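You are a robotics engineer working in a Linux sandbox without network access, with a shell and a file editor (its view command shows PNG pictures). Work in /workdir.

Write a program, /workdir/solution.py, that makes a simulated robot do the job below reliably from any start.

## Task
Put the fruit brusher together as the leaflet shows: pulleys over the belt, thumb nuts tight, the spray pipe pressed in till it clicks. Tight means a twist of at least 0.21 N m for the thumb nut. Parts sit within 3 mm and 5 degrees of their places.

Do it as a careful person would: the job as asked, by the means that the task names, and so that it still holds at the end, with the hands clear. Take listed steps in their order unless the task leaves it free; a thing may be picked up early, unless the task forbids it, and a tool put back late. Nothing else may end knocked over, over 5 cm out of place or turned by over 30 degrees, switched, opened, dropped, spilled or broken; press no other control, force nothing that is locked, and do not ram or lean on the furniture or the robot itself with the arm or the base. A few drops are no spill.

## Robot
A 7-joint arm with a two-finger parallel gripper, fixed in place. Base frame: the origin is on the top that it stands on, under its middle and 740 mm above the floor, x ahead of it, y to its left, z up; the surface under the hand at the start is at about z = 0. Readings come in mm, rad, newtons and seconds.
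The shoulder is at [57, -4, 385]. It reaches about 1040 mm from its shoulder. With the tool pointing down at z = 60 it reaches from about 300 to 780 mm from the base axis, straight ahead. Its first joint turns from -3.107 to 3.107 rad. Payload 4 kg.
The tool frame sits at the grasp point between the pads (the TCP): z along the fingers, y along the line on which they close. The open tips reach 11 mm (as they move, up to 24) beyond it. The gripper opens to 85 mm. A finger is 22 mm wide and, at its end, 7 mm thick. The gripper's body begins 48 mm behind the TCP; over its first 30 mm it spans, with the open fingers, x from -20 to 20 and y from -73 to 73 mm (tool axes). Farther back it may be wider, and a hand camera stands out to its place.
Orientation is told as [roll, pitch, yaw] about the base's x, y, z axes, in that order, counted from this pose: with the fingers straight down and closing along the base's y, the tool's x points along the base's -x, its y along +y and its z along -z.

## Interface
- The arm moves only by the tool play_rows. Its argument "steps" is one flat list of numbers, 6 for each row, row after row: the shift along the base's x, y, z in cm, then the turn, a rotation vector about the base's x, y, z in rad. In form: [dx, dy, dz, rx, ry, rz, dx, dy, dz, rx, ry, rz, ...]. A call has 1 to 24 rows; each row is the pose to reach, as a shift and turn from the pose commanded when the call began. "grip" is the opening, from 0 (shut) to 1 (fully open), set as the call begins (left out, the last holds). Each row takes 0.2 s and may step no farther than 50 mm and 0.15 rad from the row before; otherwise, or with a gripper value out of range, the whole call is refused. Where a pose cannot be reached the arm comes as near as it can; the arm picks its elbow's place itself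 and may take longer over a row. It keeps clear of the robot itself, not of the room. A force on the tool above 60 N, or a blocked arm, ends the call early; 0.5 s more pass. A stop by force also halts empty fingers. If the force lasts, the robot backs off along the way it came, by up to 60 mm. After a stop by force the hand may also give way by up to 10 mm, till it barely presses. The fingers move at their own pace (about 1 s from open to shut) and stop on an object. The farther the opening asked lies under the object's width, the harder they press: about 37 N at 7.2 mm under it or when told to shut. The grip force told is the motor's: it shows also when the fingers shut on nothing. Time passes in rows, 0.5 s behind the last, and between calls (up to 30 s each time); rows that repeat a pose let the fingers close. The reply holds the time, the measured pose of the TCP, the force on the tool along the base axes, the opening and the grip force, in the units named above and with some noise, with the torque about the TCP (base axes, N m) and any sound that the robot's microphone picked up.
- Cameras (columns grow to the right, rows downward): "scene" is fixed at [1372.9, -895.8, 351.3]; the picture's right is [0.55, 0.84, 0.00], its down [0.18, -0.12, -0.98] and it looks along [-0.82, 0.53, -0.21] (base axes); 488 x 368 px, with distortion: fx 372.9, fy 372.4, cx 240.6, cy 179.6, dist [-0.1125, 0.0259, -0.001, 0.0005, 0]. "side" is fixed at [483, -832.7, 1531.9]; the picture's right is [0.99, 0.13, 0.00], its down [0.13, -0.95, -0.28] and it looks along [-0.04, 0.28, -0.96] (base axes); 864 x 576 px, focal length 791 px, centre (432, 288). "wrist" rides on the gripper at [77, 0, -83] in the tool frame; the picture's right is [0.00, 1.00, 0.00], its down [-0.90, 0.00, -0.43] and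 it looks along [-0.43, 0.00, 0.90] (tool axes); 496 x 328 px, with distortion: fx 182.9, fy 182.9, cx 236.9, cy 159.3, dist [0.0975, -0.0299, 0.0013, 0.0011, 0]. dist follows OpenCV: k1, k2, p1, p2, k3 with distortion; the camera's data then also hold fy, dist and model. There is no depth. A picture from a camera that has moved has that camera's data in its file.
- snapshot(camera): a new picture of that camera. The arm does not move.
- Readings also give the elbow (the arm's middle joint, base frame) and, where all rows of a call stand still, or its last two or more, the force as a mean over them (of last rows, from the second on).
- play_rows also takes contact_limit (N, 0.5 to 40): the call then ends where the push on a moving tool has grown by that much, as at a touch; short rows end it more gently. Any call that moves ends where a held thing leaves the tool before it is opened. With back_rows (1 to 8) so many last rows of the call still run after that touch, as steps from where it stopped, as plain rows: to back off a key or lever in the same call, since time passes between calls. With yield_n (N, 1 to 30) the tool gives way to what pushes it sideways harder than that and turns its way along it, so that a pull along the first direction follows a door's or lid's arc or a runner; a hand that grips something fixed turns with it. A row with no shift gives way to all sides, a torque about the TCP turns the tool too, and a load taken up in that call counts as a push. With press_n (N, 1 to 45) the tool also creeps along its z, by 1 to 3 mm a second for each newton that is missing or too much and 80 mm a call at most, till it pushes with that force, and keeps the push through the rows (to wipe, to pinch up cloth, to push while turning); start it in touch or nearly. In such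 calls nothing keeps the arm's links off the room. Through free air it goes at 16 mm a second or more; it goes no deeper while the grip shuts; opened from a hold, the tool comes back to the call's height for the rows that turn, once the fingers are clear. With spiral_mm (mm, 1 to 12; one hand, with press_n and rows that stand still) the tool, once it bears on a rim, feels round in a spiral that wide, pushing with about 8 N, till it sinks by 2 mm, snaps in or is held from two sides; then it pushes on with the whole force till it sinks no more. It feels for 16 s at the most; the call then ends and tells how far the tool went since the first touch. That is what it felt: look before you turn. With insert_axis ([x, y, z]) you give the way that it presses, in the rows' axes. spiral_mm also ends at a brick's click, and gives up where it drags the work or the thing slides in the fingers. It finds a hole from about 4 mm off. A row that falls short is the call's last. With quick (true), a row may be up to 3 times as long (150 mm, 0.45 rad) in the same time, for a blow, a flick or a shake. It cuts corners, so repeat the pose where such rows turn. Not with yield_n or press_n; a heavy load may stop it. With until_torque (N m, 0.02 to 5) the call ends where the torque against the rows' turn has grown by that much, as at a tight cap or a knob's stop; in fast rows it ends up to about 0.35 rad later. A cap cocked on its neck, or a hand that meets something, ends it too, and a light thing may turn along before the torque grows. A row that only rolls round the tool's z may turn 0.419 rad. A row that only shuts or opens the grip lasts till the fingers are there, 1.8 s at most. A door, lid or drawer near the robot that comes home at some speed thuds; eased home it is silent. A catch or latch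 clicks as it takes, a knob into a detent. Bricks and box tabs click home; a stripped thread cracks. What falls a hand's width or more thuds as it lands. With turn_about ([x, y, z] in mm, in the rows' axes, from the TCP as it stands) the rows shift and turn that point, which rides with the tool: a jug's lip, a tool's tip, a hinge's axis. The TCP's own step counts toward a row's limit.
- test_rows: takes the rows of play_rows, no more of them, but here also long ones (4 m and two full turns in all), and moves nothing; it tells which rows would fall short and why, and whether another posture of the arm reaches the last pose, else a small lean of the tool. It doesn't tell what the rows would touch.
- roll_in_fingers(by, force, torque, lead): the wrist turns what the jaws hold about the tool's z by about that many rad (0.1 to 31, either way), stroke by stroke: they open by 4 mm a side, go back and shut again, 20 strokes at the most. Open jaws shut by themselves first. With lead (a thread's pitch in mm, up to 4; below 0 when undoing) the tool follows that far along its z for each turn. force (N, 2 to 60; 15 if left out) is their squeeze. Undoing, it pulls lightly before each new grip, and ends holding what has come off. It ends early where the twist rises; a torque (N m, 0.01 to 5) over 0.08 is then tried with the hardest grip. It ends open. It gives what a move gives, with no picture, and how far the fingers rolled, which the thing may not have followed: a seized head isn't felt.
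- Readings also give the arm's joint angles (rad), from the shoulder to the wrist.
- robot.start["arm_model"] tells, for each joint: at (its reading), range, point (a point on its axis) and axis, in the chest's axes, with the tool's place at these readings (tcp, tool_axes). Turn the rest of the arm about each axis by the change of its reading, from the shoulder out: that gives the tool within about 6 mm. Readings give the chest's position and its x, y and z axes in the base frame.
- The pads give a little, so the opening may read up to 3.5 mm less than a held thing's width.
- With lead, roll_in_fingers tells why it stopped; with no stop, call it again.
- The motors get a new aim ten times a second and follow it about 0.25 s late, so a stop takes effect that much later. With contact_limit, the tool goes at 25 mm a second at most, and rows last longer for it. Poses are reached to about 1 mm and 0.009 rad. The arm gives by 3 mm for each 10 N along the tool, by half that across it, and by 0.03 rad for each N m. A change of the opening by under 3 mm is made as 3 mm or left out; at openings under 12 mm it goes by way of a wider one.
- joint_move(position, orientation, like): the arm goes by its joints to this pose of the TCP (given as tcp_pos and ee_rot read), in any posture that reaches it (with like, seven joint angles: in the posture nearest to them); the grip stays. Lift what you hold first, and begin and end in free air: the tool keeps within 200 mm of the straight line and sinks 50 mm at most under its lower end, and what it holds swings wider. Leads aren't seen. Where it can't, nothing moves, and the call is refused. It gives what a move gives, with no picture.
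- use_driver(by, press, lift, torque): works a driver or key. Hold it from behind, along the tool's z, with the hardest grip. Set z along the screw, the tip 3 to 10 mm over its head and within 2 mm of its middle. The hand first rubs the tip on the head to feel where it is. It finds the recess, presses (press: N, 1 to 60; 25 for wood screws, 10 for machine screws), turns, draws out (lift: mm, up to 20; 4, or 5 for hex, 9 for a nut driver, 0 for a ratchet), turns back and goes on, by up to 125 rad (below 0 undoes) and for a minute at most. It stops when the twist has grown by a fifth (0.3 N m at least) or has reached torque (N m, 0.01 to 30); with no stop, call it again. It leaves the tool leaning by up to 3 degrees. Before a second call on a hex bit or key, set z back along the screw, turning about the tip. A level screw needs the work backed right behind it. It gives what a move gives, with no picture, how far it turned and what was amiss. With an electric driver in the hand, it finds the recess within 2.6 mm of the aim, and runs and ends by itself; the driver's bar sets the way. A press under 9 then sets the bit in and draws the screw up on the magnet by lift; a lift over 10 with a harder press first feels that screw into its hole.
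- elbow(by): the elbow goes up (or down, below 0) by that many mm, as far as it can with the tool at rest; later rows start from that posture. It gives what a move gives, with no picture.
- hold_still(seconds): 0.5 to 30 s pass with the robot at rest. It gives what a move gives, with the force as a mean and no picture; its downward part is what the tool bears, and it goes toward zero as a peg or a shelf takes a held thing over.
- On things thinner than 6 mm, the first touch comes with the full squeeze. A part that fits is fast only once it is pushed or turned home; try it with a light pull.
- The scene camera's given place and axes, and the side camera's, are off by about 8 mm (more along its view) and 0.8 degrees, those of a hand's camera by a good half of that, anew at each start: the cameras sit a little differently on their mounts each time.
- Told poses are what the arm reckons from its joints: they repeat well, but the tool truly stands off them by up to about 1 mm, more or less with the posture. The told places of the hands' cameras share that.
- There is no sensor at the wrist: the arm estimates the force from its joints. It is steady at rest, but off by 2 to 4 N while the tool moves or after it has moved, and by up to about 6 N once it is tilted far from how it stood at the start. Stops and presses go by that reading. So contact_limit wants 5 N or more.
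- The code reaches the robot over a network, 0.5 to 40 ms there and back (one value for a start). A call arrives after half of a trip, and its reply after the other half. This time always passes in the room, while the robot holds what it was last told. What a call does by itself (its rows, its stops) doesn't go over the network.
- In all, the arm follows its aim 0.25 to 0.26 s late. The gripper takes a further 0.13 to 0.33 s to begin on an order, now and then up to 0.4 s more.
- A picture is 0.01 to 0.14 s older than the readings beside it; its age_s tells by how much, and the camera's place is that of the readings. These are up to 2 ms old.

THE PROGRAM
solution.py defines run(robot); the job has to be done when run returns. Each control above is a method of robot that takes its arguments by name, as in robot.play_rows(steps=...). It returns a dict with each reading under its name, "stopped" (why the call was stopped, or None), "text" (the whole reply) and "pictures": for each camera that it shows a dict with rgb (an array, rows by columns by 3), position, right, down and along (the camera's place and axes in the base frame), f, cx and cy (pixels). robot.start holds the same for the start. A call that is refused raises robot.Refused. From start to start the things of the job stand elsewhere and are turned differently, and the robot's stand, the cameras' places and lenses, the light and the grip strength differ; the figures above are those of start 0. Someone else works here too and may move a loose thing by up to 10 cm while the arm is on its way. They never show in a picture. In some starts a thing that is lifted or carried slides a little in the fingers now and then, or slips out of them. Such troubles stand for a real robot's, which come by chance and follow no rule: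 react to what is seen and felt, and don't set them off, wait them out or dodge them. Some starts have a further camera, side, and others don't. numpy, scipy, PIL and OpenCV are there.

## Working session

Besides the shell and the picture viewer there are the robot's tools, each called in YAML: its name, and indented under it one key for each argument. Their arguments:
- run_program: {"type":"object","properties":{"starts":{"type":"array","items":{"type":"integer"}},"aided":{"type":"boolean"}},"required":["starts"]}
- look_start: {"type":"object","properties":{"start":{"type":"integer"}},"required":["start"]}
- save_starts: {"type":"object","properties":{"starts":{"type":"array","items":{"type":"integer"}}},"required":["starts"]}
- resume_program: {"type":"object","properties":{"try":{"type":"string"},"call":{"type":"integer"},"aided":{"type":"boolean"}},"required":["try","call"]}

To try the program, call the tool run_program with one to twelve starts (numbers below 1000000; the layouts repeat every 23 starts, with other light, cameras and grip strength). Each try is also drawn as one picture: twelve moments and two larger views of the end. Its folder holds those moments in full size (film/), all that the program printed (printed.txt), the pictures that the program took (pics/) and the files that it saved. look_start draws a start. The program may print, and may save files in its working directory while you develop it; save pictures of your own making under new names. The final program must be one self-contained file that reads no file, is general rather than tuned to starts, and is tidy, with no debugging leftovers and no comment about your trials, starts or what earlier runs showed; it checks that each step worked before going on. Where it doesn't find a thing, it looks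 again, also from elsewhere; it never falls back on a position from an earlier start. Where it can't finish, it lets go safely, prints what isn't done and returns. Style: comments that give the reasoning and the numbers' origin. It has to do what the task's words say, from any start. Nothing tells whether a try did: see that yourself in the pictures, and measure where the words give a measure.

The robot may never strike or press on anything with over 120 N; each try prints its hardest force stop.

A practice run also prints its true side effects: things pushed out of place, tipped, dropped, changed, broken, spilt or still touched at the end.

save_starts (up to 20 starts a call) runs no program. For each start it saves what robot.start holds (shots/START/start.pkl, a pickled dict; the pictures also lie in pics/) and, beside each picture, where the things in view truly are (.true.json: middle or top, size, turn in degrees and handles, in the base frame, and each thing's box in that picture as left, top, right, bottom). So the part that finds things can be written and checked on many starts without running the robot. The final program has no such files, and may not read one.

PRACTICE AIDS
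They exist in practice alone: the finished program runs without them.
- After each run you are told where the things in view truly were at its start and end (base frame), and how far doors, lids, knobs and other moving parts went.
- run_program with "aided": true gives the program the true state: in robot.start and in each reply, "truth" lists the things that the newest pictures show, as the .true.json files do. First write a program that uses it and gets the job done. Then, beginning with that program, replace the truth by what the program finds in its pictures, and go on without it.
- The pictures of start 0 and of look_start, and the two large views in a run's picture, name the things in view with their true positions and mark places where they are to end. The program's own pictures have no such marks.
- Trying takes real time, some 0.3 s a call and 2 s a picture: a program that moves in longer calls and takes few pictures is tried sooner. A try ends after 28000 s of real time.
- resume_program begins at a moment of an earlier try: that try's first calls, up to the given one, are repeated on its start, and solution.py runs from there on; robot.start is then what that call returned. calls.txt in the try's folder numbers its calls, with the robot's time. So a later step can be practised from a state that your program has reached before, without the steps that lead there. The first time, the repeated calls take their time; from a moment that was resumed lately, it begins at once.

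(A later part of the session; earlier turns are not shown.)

```bash
cd /workdir; cat src/f_planning.py
```

```text
# ----------------------------------------------------------------------------- planning

TABLE = [box((-1500, 1500), (-1500, 1500), (-50, 0))]
ROOM = 20.0  # clearance on the way between two places; the arm lags and cuts corners


class Load:
    """What sweeps through the room with the tool: the hand, and a part in it if there is one."""

    def __init__(self, opening, shape=None, grip=None):
        self.hand = hand_points(round(opening))
        self.all = self.hand
        if shape is not None:
            self.all = np.r_[self.hand, apply(inverse(grip), shape.points)]


def in_reach(tool):
    """The wrist must be within the arm's span, and not so near that the elbow is at its end."""
    return 275 < wrist_span(tool) < ARM_SPAN


def trace(kinematics, joints, path, obstacles):
    """The joints at the path's end, or None if the arm cannot follow it with its links clear."""
    for tool in path:
        joints = kinematics.solve(joints, tool)
        if joints is None:
            return None
        if obstacles.clearance(kinematics.link_points(joints), 60) < LINK_RADIUS + 5:
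            return None
    return joints


def route(kinematics, start, joints, goal, load, obstacles, floor=30.0):
    """The lowest free path from start to goal and the joints at its end, or None.

    It also keeps clear of the height `floor`, under which things may be that aren't known.
    """
    def gaps(tool):
        points = apply(tool, load.all)
        return np.array([obstacles.clearance(points, ROOM), points[:, 2].min() - floor])

    ends = [(tool, gaps(tool)) for tool in (start, goal)]

    def free(tool):
        # Near an end the path need not have more room than that end has.
        need = [np.minimum(gap - 0.5 + 0.2 * apart(tool, end)[0], ROOM) for end, gap in ends]
        return (gaps(tool) >= np.minimum(*need)).all()

    for rise, bulge in ((0, 0), (1, 0), (25, 0), (50, 0), (80, 0), (120, 0), (80, 50), (120, -50),
                        (170, 0), (150, 100), (230, 0), (300, 0)):
        path = swing(start, joints, goal, rise, bulge)
        if not all(map(in_reach, path[1:])):
            continue
        steps = (straight(a, b, 24, 0.08) for a, b in zip([start] + path, path))
        if all(map(free, itertools.chain.from_iterable(steps))):
            arrived = trace(kinematics, joints, path, obstacles)
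            if arrived is not None:
                return path, arrived
    return None


def viewpoints(target, distance, twist=0.0, outward=12 * DEG, sideways=0.0):
    """Tool poses that show the target from this distance, nearest to the wished-for first."""
    bearing = polar(pose(target, DOWN))[0]
    changes = itertools.product(range(-50, 51, 10), (0, -20, 20), (0, -50, 50))
    for lean, side, spin in sorted(changes, key=lambda c: abs(c[0]) + 1.2 * abs(c[1]) + abs(c[2])):
        tool = from_polar([bearing, 0, 0, wrap(twist + spin * DEG), sideways + side * DEG,
                           -outward - lean * DEG])
        tool[:3, 3] = target - tool[:3, :3] @ (CAMERA + distance * SIGHT)
        if in_reach(tool):
            yield tool


BACK = 55.0   # the hand looks at a part from this far back along its fingers
PEEK = 12.0   # a held part is measured this far above its first possible touch
RELEASE = 8.0  # the fingers open by this much to let go
RISE = 45.0   # a part is lifted by this much before it is carried off


def lean_of(tool):
    return math.acos(np.clip(-tool[2, 2], -1, 1))


def strain(tool):
    """How unhandy a pose is: leaning, wound up in the wrist, or at the end of the reach."""
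    return ((lean_of(tool) / 0.5) ** 2 + (polar(tool)[3] / 2.6) ** 4
            + max(0, wrist_span(tool) - 690) / 25)


class Grasp:
    """A way to hold a part: `grip` is the tool's pose in the part's frame.

    Jaws that come askew first turn the part square to them, to the pose `squared`.
    """

    def __init__(self, thing, tool, squared, width, cost, fitting):
        self.thing, self.width, self.cost = thing, width, cost
        self.grip, self.squaring = inverse(squared) @ tool, inverse(thing.place) @ squared
        self.askew = apart(squared, thing.place)[1] > 4 * DEG
        self.fitting = fitting and not self.askew  # whether the part can be put in with it
        self.slant = math.acos(np.clip(-self.grip[2, 2], -1, 1))
        self.opening, self.escape, self.deep = None, None, False  # the planner fills these in

    @property
    def tool(self):
        return self.thing.place @ self.squaring @ self.grip

    def close(self):
        self.thing.place, self.squaring = self.thing.place @ self.squaring, np.eye(4)
        self.thing.perched = False

    def resting(self, tip=0.0):
        """The part's axes if it is set down after about this turn round the jaws' axis."""
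        lying = (self.thing.place @ self.squaring)[:3, :3]
        return self.thing.handling.levelled(rot(self.tool[:3, 1] * tip) @ lying)

    def righted(self):
        """The same for a turn that rights a fallen part, if the hand then clears the table.

        Beside a small part it does up to a lean of 66 degrees; the pipe is tall enough for any.
        """
        lowest = 0.2 if self.thing.shape is PIPE else -0.4
        for axes in map(self.resting, (90 * DEG, -90 * DEG)):
            if axes[2, 2] > self.resting()[2, 2] + 0.5 and (axes @ self.grip[:3, :3])[2, 2] < lowest:
                return axes
        return None

    @property
    def lift(self):
        """Straight up out of the notches of a rack, then on with a step aside if need be.

        From deep between other things it goes twice as high, to have room to swing.
        """
        corners = [(0, 15), (0.65, 16), (1, RISE)] + [(1, 2 * RISE)] * self.deep
        return [pose(share * self.escape) @ raised(self.tool, height) for share, height in corners]

    @property
    def load(self):
        return Load(self.width, self.thing.shape, self.grip)


def grasps(thing):
    """The grasps that are within reach, the handiest first."""
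    handling, result = thing.handling, []
    points, length = apply(thing.place, thing.shape.points), thing.place[:3, :3] @ handling.length
    for (jaw, (axis, width)), offset in itertools.product(
            enumerate(handling.jaws + handling.other_jaws), handling.offsets):
        across = unit(np.cross(length, Z + 1e-6)) if axis is None else thing.place[:3, :3] @ axis
        if abs(across[2]) > 0.45:
            continue
        point = thing.middle + offset * length
        if axis is not None:
            point[2] = points[np.linalg.norm((points - point)[:, :2], axis=1) < 20, 2].max()
            point[2] -= handling.sink
        for skew in handling.skews:
            closing = rot(Z * skew) @ unit(across * [1, 1, 0])
            squared = pose(point, arc(across, closing)) @ pose(-point) @ thing.place
            yaw = math.atan2(-closing[0], closing[1])
            for flip, roll, pitch, (k, bite) in itertools.product(
                    (0, math.pi), handling.rolls, handling.pitches, enumerate(handling.bites)):
                axes = rot(Z * (yaw + flip)) @ rot(X * roll) @ rot(Y * pitch) @ DOWN
                tool = pose(point + axes[:, 2] * (bite - finger_tip(width)), axes)
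                if in_reach(tool):
                    eye = np.abs(apply(inverse(squared) @ tool, CAMERA)[:2])
                    cost = (strain(tool) + 0.7 * k + abs(offset) / 20 + abs(skew) / 0.1 + width / 50
                            + np.maximum(handling.eye - eye, 0).sum() / 8)
                    result.append(Grasp(thing, tool, squared, width, cost, jaw < len(handling.jaws)))
    return sorted(result, key=lambda grasp: grasp.cost)


class Planner:
    """Plans how one part gets from where it lies to one of several goals."""

    def __init__(self, kinematics, thing, scenery, holders):
        self.kinematics, self.thing = kinematics, thing
        self.scenery = Solids(scenery)
        self.others = Solids(scenery + holders + TABLE)
        self.itself = Solids(moved(thing.place, thing.shape.room))
        self.all = Solids(scenery + holders + TABLE + moved(thing.place, thing.shape.room))

    def clear(self, tools, points, margin, solids=None):
        return all(in_reach(tool) and (solids or self.others).clearance(
            apply(tool, points), margin + 1) >= margin for tool in tools)

    def can_take(self, grasp):
        """Whether the hand gets to the part and away with it; settles the opening and escape."""
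        way = [backed(grasp.tool, distance) for distance in np.linspace(0, BACK, 5)]
        if not self.clear(way[:1], hand_points(round(grasp.width)), 2):
            return False
        points = apply(inverse(grasp.tool) @ self.thing.place, self.thing.shape.points)
        width = 2 * np.abs(points[np.abs(points[:, 0]) < 15, 1]).max()
        for gap in (9, 6.5, 4):
            grasp.opening = round(min(width, grasp.width + 16) + 2 * gap)
            hand = hand_points(grasp.opening)
            if self.clear(way, hand, 2.5) and self.clear(way, hand, 2, self.itself):
                break
        else:
            return False
        # A roller's end may lie under the robot's plate.  Just out of its notches it has 12 mm
        # of play along its axle, and more than that along the rack.
        load, across = grasp.load, unit(grasp.tool[:3, 1] * [1, 1, 0])
        escapes = [12 * np.cross(Z, across)] + [step * across for step in (12, 30, 55, 85)]
        room = min(2, self.scenery.clearance(apply(grasp.tool, load.all)) - 0.1)
        for grasp.escape in [0 * X] + [side * step for step in escapes for side in (1, -1)]:
            way = straight(*grasp.lift[1:3], 7)
            if self.clear(way, load.hand, 2) and self.clear(way, load.all, room, self.scenery):
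                higher = straight(way[-1], raised(way[-1], RISE), 7)
                grasp.deep = (not self.clear(way[-1:], load.all, ROOM)
                              and self.clear(higher[-1:], load.all, ROOM)
                              and self.clear(higher, load.all, 2))
                return True
        return False

    def can_put(self, grasp, goal):
        """Whether the hand gets down to the goal with the part, opens there and comes away."""
        tool = goal @ grasp.grip
        down = [raised(tool, height) for height in (0, 15, 30, 50, 75)]
        away = [backed(tool, distance) for distance in np.linspace(0, BACK, 5)]
        return (self.clear(away, hand_points(round(grasp.width + RELEASE)), 1.2)
                and self.clear(down, hand_points(round(grasp.width)), 1.2))

    def carry(self, grasp, start, joints, goal, height):
        """The path that brings the held part to this height over the goal, or None."""
        tool = goal @ grasp.grip
        high = raised(tool, height + 25)
        way = route(self.kinematics, start, joints, high, grasp.load, self.others)
        if way and trace(self.kinematics, way[1], straight(high, tool) + [backed(tool, BACK)],
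                         self.others) is not None:
            return way[0] + straight(high, raised(tool, height), 13)
        return None

    def best_goals(self, grasp, goals, count):
        """The handiest few of these (cost, goal) pairs that suit the grasp, with their full costs."""
        ranked = [(cost + strain(goal @ grasp.grip), goal) for cost, goal in goals
                  if (goal @ grasp.grip)[2, 2] < 0.2 and in_reach(goal @ grasp.grip)]
        ranked.sort(key=lambda pair: pair[0])
        return list(itertools.islice((p for p in ranked if self.can_put(grasp, p[1])), count))

    def plan(self, start, joints, candidates, goals_for, height):
        """A grasp, the path to where it is looked at, and a goal; or None."""
        takeable = filter(self.can_take, candidates)
        for _ in range(6 if self.thing.perched else 3):
            batch = [(grasp, self.best_goals(grasp, goals_for(grasp), 3))
                     for grasp in itertools.islice(takeable, 10)]
            batch = [(grasp, goals) for grasp, goals in batch if goals]
            for grasp, goals in sorted(batch, key=lambda pair: pair[0].cost + pair[1][0][0]):
                path, lifted = self.reach_for(grasp, start, joints)
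                for _, goal in goals if path else []:
                    if self.carry(grasp, grasp.lift[-1], lifted, goal, height):
                        return grasp, path, goal
        return None

    def reach_for(self, grasp, start, joints):
        """The path to where the part is looked at, and the joints once it is lifted."""
        hover = backed(grasp.tool, BACK)
        way = route(self.kinematics, start, joints, hover, Load(grasp.opening), self.all)
        lifted = trace(self.kinematics, way[1], straight(hover, grasp.tool) + grasp.lift,
                       self.others) if way else None
        return (None, None) if lifted is None else (way[0], lifted)

    def plan_slide(self, start, joints, goal):
        """A grasp with which to slide the part level to the goal, and the path to it; or None."""
        places = straight(self.thing.place, goal, 20)
        for grasp in itertools.islice(filter(self.can_take, grasps(self.thing)), 40):
            way = [place @ grasp.grip for place in places]
            if self.clear(way, hand_points(round(grasp.width)), 5) and self.can_put(grasp, goal):
                path, lifted = self.reach_for(grasp, start, joints)
                way = [grasp.tool] + way + [backed(way[-1], BACK)]
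                if path and trace(self.kinematics, lifted, way, self.others) is not None:
                    return grasp, path
        return None


def stand_places(start, others, table):
    """Places to which the pipe's stand can slide without touching anything, the nearest first."""
    points = np.r_[PIPE.points[::3], skin(PIPE_STAND, 12)]
    corners = skin(PIPE_STAND, 300)
    room = min(others.clearance(apply(start, points)) - 0.5, 8)
    moves = itertools.product(range(-120, 121, 30), range(-210, 211, 30), range(-80, 81, 20))
    for x, y, angle in sorted(moves, key=lambda m: math.hypot(m[0], m[1], 1.5 * m[2]))[1:]:
        goal = start @ upright(x, y, 0, angle * DEG)
        if inset(table, apply(goal, corners)) > 15 and all(
                others.clearance(apply(place, points), 9) >= room
                for place in straight(start, goal, 10, 0.1)):
            yield goal
```

```bash
cd /workdir; cat src/h_job.py
```

```text
# ------------------------------------------------------------------------------ the job

PITCH = 1.25   # of the studs' M8 thread
TIGHT = 0.4    # 0.21 is asked for; the wrist's estimate of a twist is only good to about 0.15
FASTENED = (NUT, PIPE)
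STANDING = (BLOCK, NUT, PIPE)  # what can fall over and be stood up; the pipe's legs end flat
FEEL = 3.0     # the last mm down to the table are felt for, not planned: a finger may land first
MOST_MOVES = 5  # off the frame, two quarter turns to right it, nearer, and one to spare
NO_PLAN = 100  # the cost of a part that has to be fetched first: more than that of any grasp


class Job(Workshop):
    """Fits the parts, one after the other."""

    def __init__(self, robot):
        super().__init__(robot)
        self.held = None   # the grasp, while a part is in the fingers
        self.lost = []     # the shapes that have to be looked for
        self.misses = []   # tool poses at which a grip has failed
        self.detour = []   # the places that the pipe's stand has been slid away from
        self.doubts = []   # what was done, but could not be confirmed
        self.fast = False  # whether the last part taken was then screwed tight or clicked in

    def planner(self, thing):
        return Planner(self.arm.kinematics, thing, self.scenery(thing), self.holders)

    def lose(self, thing):
        self.forget(thing)
        self.lost.append(thing.shape)
        self.held = None

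    # Choosing

    def untried(self, thing):
        return [grasp for grasp in grasps(thing)
                if not any(within(grasp.tool, miss, 8, 10 * DEG) for miss in self.misses)]

    def plan_fit(self, thing, seats, steepest):
        """A grasp, the path to it, the goal, and the one of these (shape, seat) pairs it is for."""
        handling = thing.handling
        own = [seat for shape, seat in seats if shape is thing.shape]
        goals = [(0, raised(self.frame @ seat @ twin, handling.drop))
                 for seat in own for twin in handling.twins]
        fitting = [grasp for grasp in self.untried(thing)
                   if grasp.fitting and grasp.slant < steepest]
        if thing.perched:  # a tilted part is best taken with the hand tilted alike
            fitting.sort(key=lambda grasp: grasp.cost + (grasp.slant / 0.5) ** 2)
        plan = self.planner(thing).plan(self.arm.aim, self.arm.joints, fitting, lambda _: goals,
                                        handling.entry - handling.drop + PEEK)
        return plan and (*plan, min(own, key=lambda seat: apart(self.frame @ seat, plan[2])[0]))

    def plan_fetch(self, thing, candidates):
        """The same for a move to a better place to take it from, which has no seat.

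        A part that has fallen over is stood up on the way, if any grasp allows of that.
        """
        plan_for = functools.partial(self.planner(thing).plan, self.arm.aim, self.arm.joints)
        toppled = thing.shape in STANDING and thing.place[2, 2] < 0.7
        righting = [grasp for grasp in candidates if toppled and grasp.righted() is not None]
        plan = (plan_for(righting, lambda g: self.resting_goals(g, g.righted(), 0), PEEK)
                or plan_for(candidates, lambda g: self.resting_goals(g, g.resting(), 50), PEEK))
        return plan and (*plan, None)

    def choose(self, seats):
        """The next move, or None.  The nearest parts go first, which clears the way to the rest.

        A part that cannot be taken the way it has to go in is first set down in a better place;
        so is one that has fallen onto other things, as it is hard to tell there which way is up.
        Only the pipe leaves no doubt about that.
        """
        loose = self.loose(*(shape for shape, _ in seats))
        plans = itertools.chain(
            (self.plan_fit(thing, seats, thing.handling.steepest) for thing in loose
             if not thing.perched or thing.shape is PIPE),
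            (self.plan_fetch(thing, self.untried(thing)) for thing in loose
             if thing.moves < MOST_MOVES and not (thing.shape is PIPE and thing.stored)),
            (self.plan_fit(thing, seats, math.pi) for thing in loose))
        return next(filter(None, plans), None)

    def choose_neighbour(self, shapes):
        """A move that takes a loose part of another shape away from one of these, or None."""
        plans = (self.plan_fetch(other, self.untried(other))
                 for thing in self.loose(*shapes) for other in self.loose(*COUNTS)
                 if other.shape not in shapes and other.shape is not PIPE and other.moves < 2
                 and np.linalg.norm(other.middle - thing.middle) < 130)
        return next(filter(None, plans), None)

    def resting_goals(self, grasp, axes, least):
        """(cost, pose) pairs for setting the part down on free table within easy reach.

        It lies with these axes but for a turn about the vertical, at `least` this far away.
        """
        thing, shape = grasp.thing, grasp.thing.shape
        others = Solids(self.scenery(thing) + self.holders)
        here = polar(pose(thing.middle, DOWN))[0]
        # To right a part the hand has to lean every way, which it can only do nearer in.
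        far = 480 if shape in STANDING and axes[2, 2] < 0.7 else 660
        goals = []
        for x, y in itertools.product(range(-450, 451, 30), range(-240, 181, 30)):
            spot = apply(self.frame, (x, y, 0))
            bearing, radius = polar(pose(spot, DOWN))[:2]
            distance = np.linalg.norm((spot - thing.middle)[:2])
            # An upright hand reaches the table from 240 to 730 out.
            if (distance < least or not 330 < radius < 710 or inset(self.table, [spot]) < 45
                    or others.clearance(np.array([spot + 3 * Z, spot + 60 * Z]), 60) < 40):
                continue
            for swivel in np.arange(-90, 91, 30) * DEG:
                goal = pose(spot, rot(Z * (bearing - here + swivel)) @ axes) @ pose(-shape.middle)
                goal = raised(goal, FEEL - apply(goal, shape.points)[:, 2].min())
                room = others.clearance(apply(goal, shape.points[::3]), 45)
                if room > 22 and inset(self.table, apply(goal, shape.points[[0, -1]])) > 15:
                    cost = distance / 400 + (45 - room) / 12 + max(0, radius - far) / 40
                    goals.append((cost, goal))
        return goals

    # Taking and setting down

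    def take(self, grasp, path):
        """Go to the part, look at it again from close by, and grip it."""
        arm, thing = self.arm, grasp.thing
        arm.grip(grasp.opening)
        arm.follow(path)
        planned = thing.place
        if not self.relocate(thing, [self.look()], 10):
            self.lose(thing)
            raise Setback(f"a {thing.shape.name} is not where it was")
        if not within(planned, thing.place, 5, 6 * DEG):
            raise Setback(f"a {thing.shape.name} lies otherwise than planned")
        arm.go(backed(grasp.tool, BACK - 15))
        touched = arm.feel(straight(arm.aim, grasp.tool, 5), 12)
        if not touched:
            arm.grip(0)
        # The pads give by up to 3.5; a part gripped askew may stay on its corners.
        if touched or not -3.6 < arm.width - grasp.width < (16 if grasp.askew else 3.5):
            self.misses.append(grasp.tool)
            self.lose(thing)
            arm.grip(grasp.opening)
            arm.go(backed(grasp.tool, BACK), 20)
            raise Setback(f"the fingers missed a {thing.shape.name}")
        grasp.close()
        self.held, self.fast = grasp, False

    def lift(self):
        """Lift the held part.  If it is caught, it goes back the way it came and is let go."""
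        arm, thing = self.arm, self.held.thing
        corners = [arm.aim] + self.held.lift
        way = corners[:1] + [tool for a, b in zip(corners, corners[1:])
                             for tool in straight(a, b, 5)]
        if arm.feel(way[1:], 20):
            reached = np.argmin([apart(tool, arm.tool)[0] for tool in way])
            arm.feel(way[reached::-1], 20)
            self.misses.append(way[0])
            self.let_go()
            self.lose(thing)
            raise Setback(f"a {thing.shape.name} is caught")

    def carry(self, goal, height):
        grasp = self.held
        path = self.planner(grasp.thing).carry(grasp, self.arm.aim, self.arm.joints, goal, height)
        if path is None:
            raise NoWay(f"there is no way to carry a {grasp.thing.shape.name}")
        self.arm.follow(path)
        if self.arm.width < grasp.width - 5:
            raise Dropped(f"a {grasp.thing.shape.name} has slipped out")

    def let_go(self):
        """Open the fingers a little, and back off along them."""
        arm, grasp = self.arm, self.held
        grasp.thing.place = arm.tool @ inverse(grasp.grip)
        self.held = None
        arm.grip(max(arm.width, grasp.width) + RELEASE)
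        arm.follow([backed(arm.aim, distance) for distance in (8, 16, 25, 40, BACK)])

    def set_down(self, goal):
        """Lower the held part till the table bears it, let go, and see how it lies."""
        arm, grasp, thing = self.arm, self.held, self.held.thing
        self.carry(goal, PEEK)
        seen = self.follow_slip(self.look())
        # Where the hand has room for that, it makes up for a slip.
        if self.planner(thing).can_put(grasp, goal):
            arm.go(raised(goal @ inverse(seen) @ arm.tool, PEEK), 10)
        arm.feel(straight(arm.aim, raised(arm.aim, -PEEK - FEEL - 3), 2), 7)
        self.let_go()
        thing.place = raised(goal, -FEEL)
        thing.perched = thing.shape is PIPE and goal[2, 2] > 0.9  # upright, but not in its stand
        if not self.relocate(thing, [self.look()], 14):
            self.lose(thing)

    # Making room

    def make_room(self, shapes):
        """Slide the pipe's stand aside, if that is what keeps the hand from a part."""
        for pipe, thing in itertools.product(self.loose(PIPE), self.loose(*shapes)):
            if thing is pipe or not pipe.stored or thing.moves >= MOST_MOVES or self.detour[2:]:
                continue
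            home = pipe.place
            with self.stand_at(pipe, raised(home, -1000)):  # out of everything's way
                others = Solids(self.scenery() + self.holders)
                takeable = filter(self.planner(thing).can_take, self.untried(thing))
                wanted = list(itertools.islice(takeable, 12))
                if not self.plan_fetch(thing, wanted):
                    continue
            hands = [np.concatenate([apply(tool, hand_points(grasp.opening)) for tool in
                                     (grasp.tool, grasp.lift[-1], backed(grasp.tool, BACK + 30))])
                     for grasp in wanted]
            for place in itertools.islice(stand_places(home, others, self.table), 200):
                there = Solids(moved(place, PIPE.room + PIPE_STAND))
                freed = [grasp for grasp, hand in zip(wanted, hands) if there.clearance(hand) > 15]
                with self.stand_at(pipe, place):
                    helps = freed and self.plan_fetch(thing, freed)
                plan = helps and self.planner(pipe).plan_slide(self.arm.aim, self.arm.joints, place)
                if plan:
                    self.detour.append(home)
                    self.slide(*plan, place)
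                    return True
        return False

    @contextlib.contextmanager
    def stand_at(self, pipe, place):
        """Suppose for a while that the pipe and its stand are at this place."""
        home, pipe.place, self.stand = pipe.place, place, place
        try:
            yield
        finally:
            pipe.place = self.stand = home

    def slide(self, grasp, path, goal):
        """Slide the stand by the pipe that is in it.  That takes 3 N, so 10 N are a touch."""
        pipe = grasp.thing
        note("slide", pipe.place, goal)
        self.take(grasp, path)
        try:
            self.arm.feel([raised(place @ grasp.grip, 1)
                           for place in straight(pipe.place, pipe.twin(goal), 5, 0.04)], 10)
        finally:
            self.let_go()
        if not self.relocate(pipe, [self.look()], 10):
            self.lose(pipe)

    def slide_back(self):
        """Take the stand back by one leg of its detour.  True once it is home."""
        if not self.detour:
            return True
        for pipe in self.loose(PIPE):
            goal = pipe.twin(self.detour[-1])
            if pipe.is_at(goal, 8, 5 * DEG):
                self.detour.pop()
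                return not self.detour
            plan = self.planner(pipe).plan_slide(self.arm.aim, self.arm.joints, goal)
            if plan is None:
                self.rest()
                raise NoWay("there is no way to slide the pipe's stand back")
            self.slide(*plan, goal)
        return False

    # Putting in

    def follow_slip(self, view, suspect=False):
        """The held part's pose in this view.  If it has slid in the fingers, the grasp follows."""
        grasp = self.held
        shape, expected = grasp.thing.shape, view.tool @ inverse(grasp.grip)
        pads = view.tool @ shift(0, 0, finger_tip(grasp.width) - 8)
        # Flat pads fix a part but for a slide along them and a turn about the jaws' axis.
        # The pipe can also swivel about its crossbar.
        roll, swivels = 0.003, [0]
        if shape is PIPE:
            roll, swivels = 0.02, np.arange(-9, 10, 1.5)
            pads[:3, 0], pads[:3, 2] = expected[:3, 1], np.cross(expected[:3, 1], pads[:3, 1])
            pads[:3, :3] = orthonormal(pads[:3, :3])
        count = max(len(view.edges(shape, expected)[0]), 25)

        def merit(place):
            """How well the edges bear a pose out, less a price for the slip that it needs.

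            A pose that hides most of the part behind the fingers must not win by its few edges.
            """
            match = Match(view, shape, place, None, 1.5)
            distance, angle = apart(place @ inverse(expected) @ pads, pads)
            price = 0.1 * ((distance / 12) ** 2 + (angle / (20 * DEG)) ** 2)
            return match.merit / max(match.count, count) - price

        def turned(angle, swivel):
            return pads @ turn(Y, angle * DEG) @ turn(X, swivel * DEG) @ inverse(pads) @ expected

        def in_place(swivel):
            sigma = (0.8, 0.8, 0.6, roll, 0.01, 0.004)
            return fit([view], shape, turned(0, swivel), sigma, about=pads)[0]

        def slid_by(middle, span):
            starts = itertools.product(range(middle - 8, middle + 9, 2), swivels)
            start = search([view], shape, list(itertools.starmap(turned, starts)), span,
                           plane=(pads[:3, 0], pads[:3, 2]))
            return fit([view], shape, start, (3, 0.8, 3, 2 * roll, 0.05, 0.004), about=pads)[0]

        # A brush's rings can pass for its end, so the case for a slip has to be a clearer one.
        margin = 0.02 if suspect else 0.15 if shape is BRUSH else 0.07
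        # A swivel takes the least force, so it comes first where a slide would look the same.
        seen, swivelled = in_place(0), max(map(in_place, swivels), key=merit)
        slid = max(itertools.starmap(slid_by, ((0, 4), (0, 9), (-16, 9), (16, 9))), key=merit)
        for other in (swivelled, slid):
            note("held", grasp, expected, seen, merit(seen), other, merit(other), view, merit(other) > merit(seen) + margin, other is slid)
            if merit(other) > merit(seen) + margin:
                seen, grasp.grip = other, inverse(other) @ view.tool
        return seen

    def frame_in(self, view, thing, place):
        """The frame's pose as this view has it, best near a part that is at this place."""
        others = Solids(self.parts(thing) + moved(place, thing.shape.room))
        frame, share = fit([view], FRAME, self.frame, (1.5, 1.5, 1.5, 0.004, 0.004, 0.005), others,
                           about=pose(place[:3, 3], self.frame[:3, :3]))
        note("frame", frame, share, view, others, self.frame)
        return frame if share > LIKELY else self.frame

    def measure(self, goal, suspect):
        """The tool's pose that brings the held part to the goal, from one picture of both.

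        What errs in the camera's pose errs alike for the part and the frame, and drops out.
        """
        view = self.look()
        seen = self.follow_slip(view, suspect)
        frame = self.frame_in(view, self.held.thing, seen)
        return frame @ inverse(self.frame) @ goal @ inverse(seen) @ view.tool

    def insert(self, goal):
        """Lower the held part to its goal; where it catches, feel round, then measure anew."""
        arm, thing = self.arm, self.held.thing
        entry = thing.handling.entry - thing.handling.drop
        self.carry(goal, entry + PEEK)
        for attempt in range(3):
            put = self.measure(goal, attempt > 0)
            if not within(raised(put, entry + PEEK), arm.aim, 4, 3 * DEG):
                # After a slip the hand needs another pose, and another look from there.
                if not self.planner(thing).can_put(self.held, goal):
                    raise Setback(f"a {thing.shape.name} has slid too far in the fingers")
                arm.go(raised(put, entry + PEEK), 10)
                put = self.measure(goal, attempt > 0)
            arm.go(raised(put, entry + 5), 10)
            # Short rows where it may catch; the last 1.5 mm make sure that it is down.
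            heights = [*np.arange(entry + 3, entry - 4, -2), *np.arange(entry - 7, 2, -4), 1, -1.5]
            arm.feel([raised(put, height) for height in heights], 12)
            note("insert", thing, attempt, arm.tool[:3, 3] - put[:3, 3], arm.reply)
            # The pipe's catches hold it up by a few mm till it is pressed.
            highest = put[2, 3] + (7 if thing.shape is PIPE else 3)
            if arm.tool[2, 3] > highest:
                arm.press(12, spiral_mm=3.5)
                note("spiral", thing, attempt, arm.tool[:3, 3] - put[:3, 3], arm.reply)
            # Legs that are in the sockets meet a stop there; beside them they would go on down.
            if thing.shape is PIPE and arm.tool[2, 3] < highest:
                arm.press(15)
                note("press", 15, arm.tool[:3, 3] - put[:3, 3], arm.reply["wrist_force"])
            if put[2, 3] - 9 < arm.tool[2, 3] < highest:
                return put
            # The search may have tilted the part, so it is set straight on the way up.
            arm.go(raised(put, entry + PEEK), 5)
        raise Setback(f"a {thing.shape.name} does not go in")

    def sits(self, thing, seat, view):
        """Whether the view shows the part within the task's 3 mm and 5 degrees of its seat."""
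        shape, others = thing.shape, Solids(self.scenery(thing))
        seat = self.frame_in(view, thing, self.frame @ seat) @ seat
        if shape is NUT:  # it may have come to rest at any turn
            turned = [seat @ turn(Z, angle * DEG) for angle in range(0, 45, 3)]
            seat = pose(seat[:3, 3], search([view], shape, turned, 2, others)[:3, :3])
        place, share = fit([view], shape, seat, (1, 1, 2, 0.02, 0.02, 0.02), others)
        note("inspect", thing, seat, place, share, view, others)
        return share > LIKELY and within(place, seat, 3, 5 * DEG)

    def confirm(self, thing, seat):
        """Look at a part that was let go in its seat, from other sides too if need be."""
        views = itertools.chain([self.look()], (
            view for twist in (0, 90, -90)
            for view in self.look_at(thing.middle, 200, twist=twist * DEG, outward=25 * DEG)))
        return any(self.sits(thing, seat, view) for view in views)

    def screw(self, put):
        """Turn the held nut down its stud.  True if it came to a stop at the torque asked for."""
        arm, grasp = self.arm, self.held
        self.held = None
        # The wrist has to turn about the stud's own axis, whatever the grip was like.
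        nut = put @ inverse(grasp.grip)
        upright_hand = pose(apply(nut, (0, 0, 9 + finger_tip(grasp.width))),
                            rot(Z * yaw_of(arm.aim[:3, :3] @ DOWN)) @ DOWN)
        if not within(upright_hand, put, 1.5, 1.5 * DEG):
            arm.grip(grasp.width + 2 * RELEASE)
            arm.go(upright_hand, 5)
        # Six turns take it down; twice that is allowed for a thread that is slow to take.
        tight = any(arm.roll(25, lead=PITCH, torque=TIGHT) for _ in range(3))
        note("screw", arm.tool, arm.reply)
        note("twist", self, grasp)
        arm.grip(grasp.width + 2 * RELEASE)
        arm.go(backed(arm.aim, BACK), 15)
        return tight

    def click(self):
        """Press the held pipe in, harder and harder.  True if it clicked in and stayed in."""
        arm = self.arm
        # At about 30 N the pipe begins to slide in the fingers.
        for force in (21, 27, 33):
            if "snap" not in arm.heard:
                arm.press(force)
                note("press", force, arm.tool[:3, 3], arm.reply["wrist_force"])
        self.let_go()
        return arm.heard.rfind("snap") > arm.heard.rfind("pop")

    def put_in(self, goal, seat):
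        """Put the held part into its seat, make it fast if it needs that, and check it."""
        thing, shape = self.held.thing, self.held.thing.shape
        self.arm.heard = ""
        put = self.insert(goal)
        if shape in FASTENED:
            self.fast = self.screw(put) if shape is NUT else self.click()
        else:
            self.let_go()
        thing.place = self.frame @ seat
        slack = shape in FASTENED and not self.fast
        if slack or not self.confirm(thing, seat):
            # If it turns up it is fitted anew; if it doesn't, it can only be in the seat.
            self.forget(thing)
            self.hunt(shape)
            if not self.missing(shape):
                raise Setback(f"a {shape.name} does not sit right")
            self.things.append(thing)
            self.doubts.append(f"a {shape.name} was not {'made fast' if slack else 'seen to sit'}")
        thing.fitted = True

    def fit_one(self, seats):
        """Make one move toward filling one of these (shape, seat) pairs.  Gives it once filled."""
        shapes = {shape for shape, _ in seats}
        # A part that was lost may have turned up in its seat.  There a nut has any turn.
        for shape, seat in seats:
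            for thing in self.loose(shape) if self.fast or shape not in FASTENED else []:
                if thing.is_at(self.frame @ seat, 3, 25 * DEG):
                    thing.fitted = True
                    return [seat]
        plan = self.choose(seats)
        if plan is None:
            self.rest()
            plan = self.choose(seats)
        if plan is None and self.make_room(shapes):
            return None
        plan = plan or self.choose_neighbour(shapes)
        if plan is None:
            self.misses = []
            self.things = [thing for thing in self.things if thing not in self.loose(*shapes)]
            self.lost += shapes
            raise NoWay(f"no {seats[0][0].name} can be found and reached")
        grasp, path, goal, seat = plan
        note("plan", grasp, goal, seat, self.arm)
        self.take(grasp, path)
        self.lift()
        if seat is None:
            grasp.thing.moves += 1
            self.set_down(goal)
            return None
        self.put_in(goal, seat)
        return [seat]

    # Going on after a setback

    def persist(self, step):
        """Call the step till it gives a result, with a new look after each setback."""
        setbacks, dead_ends, trouble = 0, 0, "it takes too many moves"
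        for _ in range(25):
            try:
                while self.lost:
                    self.hunt(self.lost.pop())
                # The arm's own choice of elbow drifts, and winds the third joint up.
                if abs(self.arm.joints[2]) > 1.0:
                    self.rest()
                result = step()
                if result:
                    return result
            except Setback as setback:
                note("setback", setback, self.arm)
                setbacks, dead_ends = setbacks + 1, dead_ends + isinstance(setback, NoWay)
                trouble = str(setback)
                self.recover(setback)
                if setbacks == 12 or dead_ends == 4:
                    break
                if setbacks % 4 == 0:  # something may be there that isn't known
                    self.things = [thing for thing in self.things if thing.fitted]
                    self.lost = list(COUNTS)
        raise GiveUp(trouble)

    def recover(self, setback):
        """Count a fallen part as lost, or put a held one down."""
        arm, grasp = self.arm, self.held
        if grasp is None:
            return
        thing, goals = grasp.thing, None
        while self.held is not None:
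            thing.place = arm.tool @ inverse(grasp.grip)
            if isinstance(setback, Dropped) or arm.width < grasp.width - 5:
                self.lose(thing)
                return
            if goals is None:
                goals = self.resting_goals(grasp, grasp.resting(), 0)
                goals = self.planner(thing).best_goals(grasp, goals, 10)
            if not goals:
                raise GiveUp(f"a {thing.shape.name} could not be put down")
            try:
                self.set_down(goals.pop(0)[1])
            except Setback as again:
                setback = again

    # The leaflet's steps

    def fit_all(self, shape):
        seats = SEATS[shape]
        while seats:
            done, = self.persist(lambda: self.fit_one([(shape, seat) for seat in seats]))
            seats = [seat for seat in seats if seat is not done]
        self.persist(self.slide_back)

    def axle_options(self, filled):
        """For each seat that a roller may go to next, the cost of the handiest order from there.

        The fingers need one side of a roller free, so the row grows outward from its first.
        In the rack, too, a neighbour can be in the way, so each order is planned through.
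        """
        options = {}
        for k in {min(filled) - 1, max(filled) + 1} & {0, 1, 2, 3} if filled else range(4):
            plans = (self.plan_fit(thing, [(thing.shape, AXLES[k])], math.pi)
                     for thing in self.loose(self.order[k]))
            plan = next(filter(None, plans), None)
            options[k] = NO_PLAN * (4 - len(filled))
            if plan is not None:
                grasp, _, goal, _ = plan
                thing, home = grasp.thing, grasp.thing.place
                thing.place, thing.fitted = goal, True
                rest = min(self.axle_options(filled + [k]).values(), default=0)
                thing.place, thing.fitted = home, False
                options[k] = grasp.cost + strain(goal @ grasp.grip) + rest
        return options

    def next_axles(self, filled):
        """The best (shape, seat) pair; all that are next, if no roller can go in directly."""
        options = self.axle_options(filled)
        return [(self.order[k], AXLES[k]) for k in options if options[k] == min(options.values())]

    def fit_rollers(self):
        filled = []
        while len(filled) < 4:
            done, = self.persist(lambda: self.fit_one(self.next_axles(filled)))
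            filled += [k for k, seat in enumerate(AXLES) if seat is done]
        self.persist(self.slide_back)

    def assemble(self):
        self.survey()
        self.fit_all(BLOCK)
        self.fit_rollers()
        for shape in (BAR, NUT, PIPE):
            self.fit_all(shape)

    def leave(self):
        """Let go of what is held only where something bears it, tidy up, and clear the hand."""
        arm = self.arm
        if self.held is not None:
            with contextlib.suppress(Setback):
                arm.feel(straight(arm.aim, raised(arm.aim, -arm.aim[2, 3]), 5), 8)
            with contextlib.suppress(Setback):
                self.let_go()
        with contextlib.suppress(GiveUp):
            self.persist(self.slide_back)
        if self.frame is not None:
            self.rest()

    def report(self):
        left = [f"{shape.name} ({count - done} of {count})" for shape, count in COUNTS.items()
                for done in [sum(thing.shape is shape and thing.fitted for thing in self.things)]
                if done < count]
        lines = ["Not fitted: " + ", ".join(left)] * bool(left)
        lines += ["Not done: the pipe's stand is not back in its place"] * bool(self.detour)
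        lines += ["Unsure: " + doubt for doubt in self.doubts]
        return "\n".join(lines) or "The fruit brusher is put together."


def run(robot):
    job = Job(robot)
    try:
        job.assemble()
    except (GiveUp, Setback, robot.Refused) as trouble:
        print(f"Stopped: {trouble}")
    job.leave()
    print(job.report())
```

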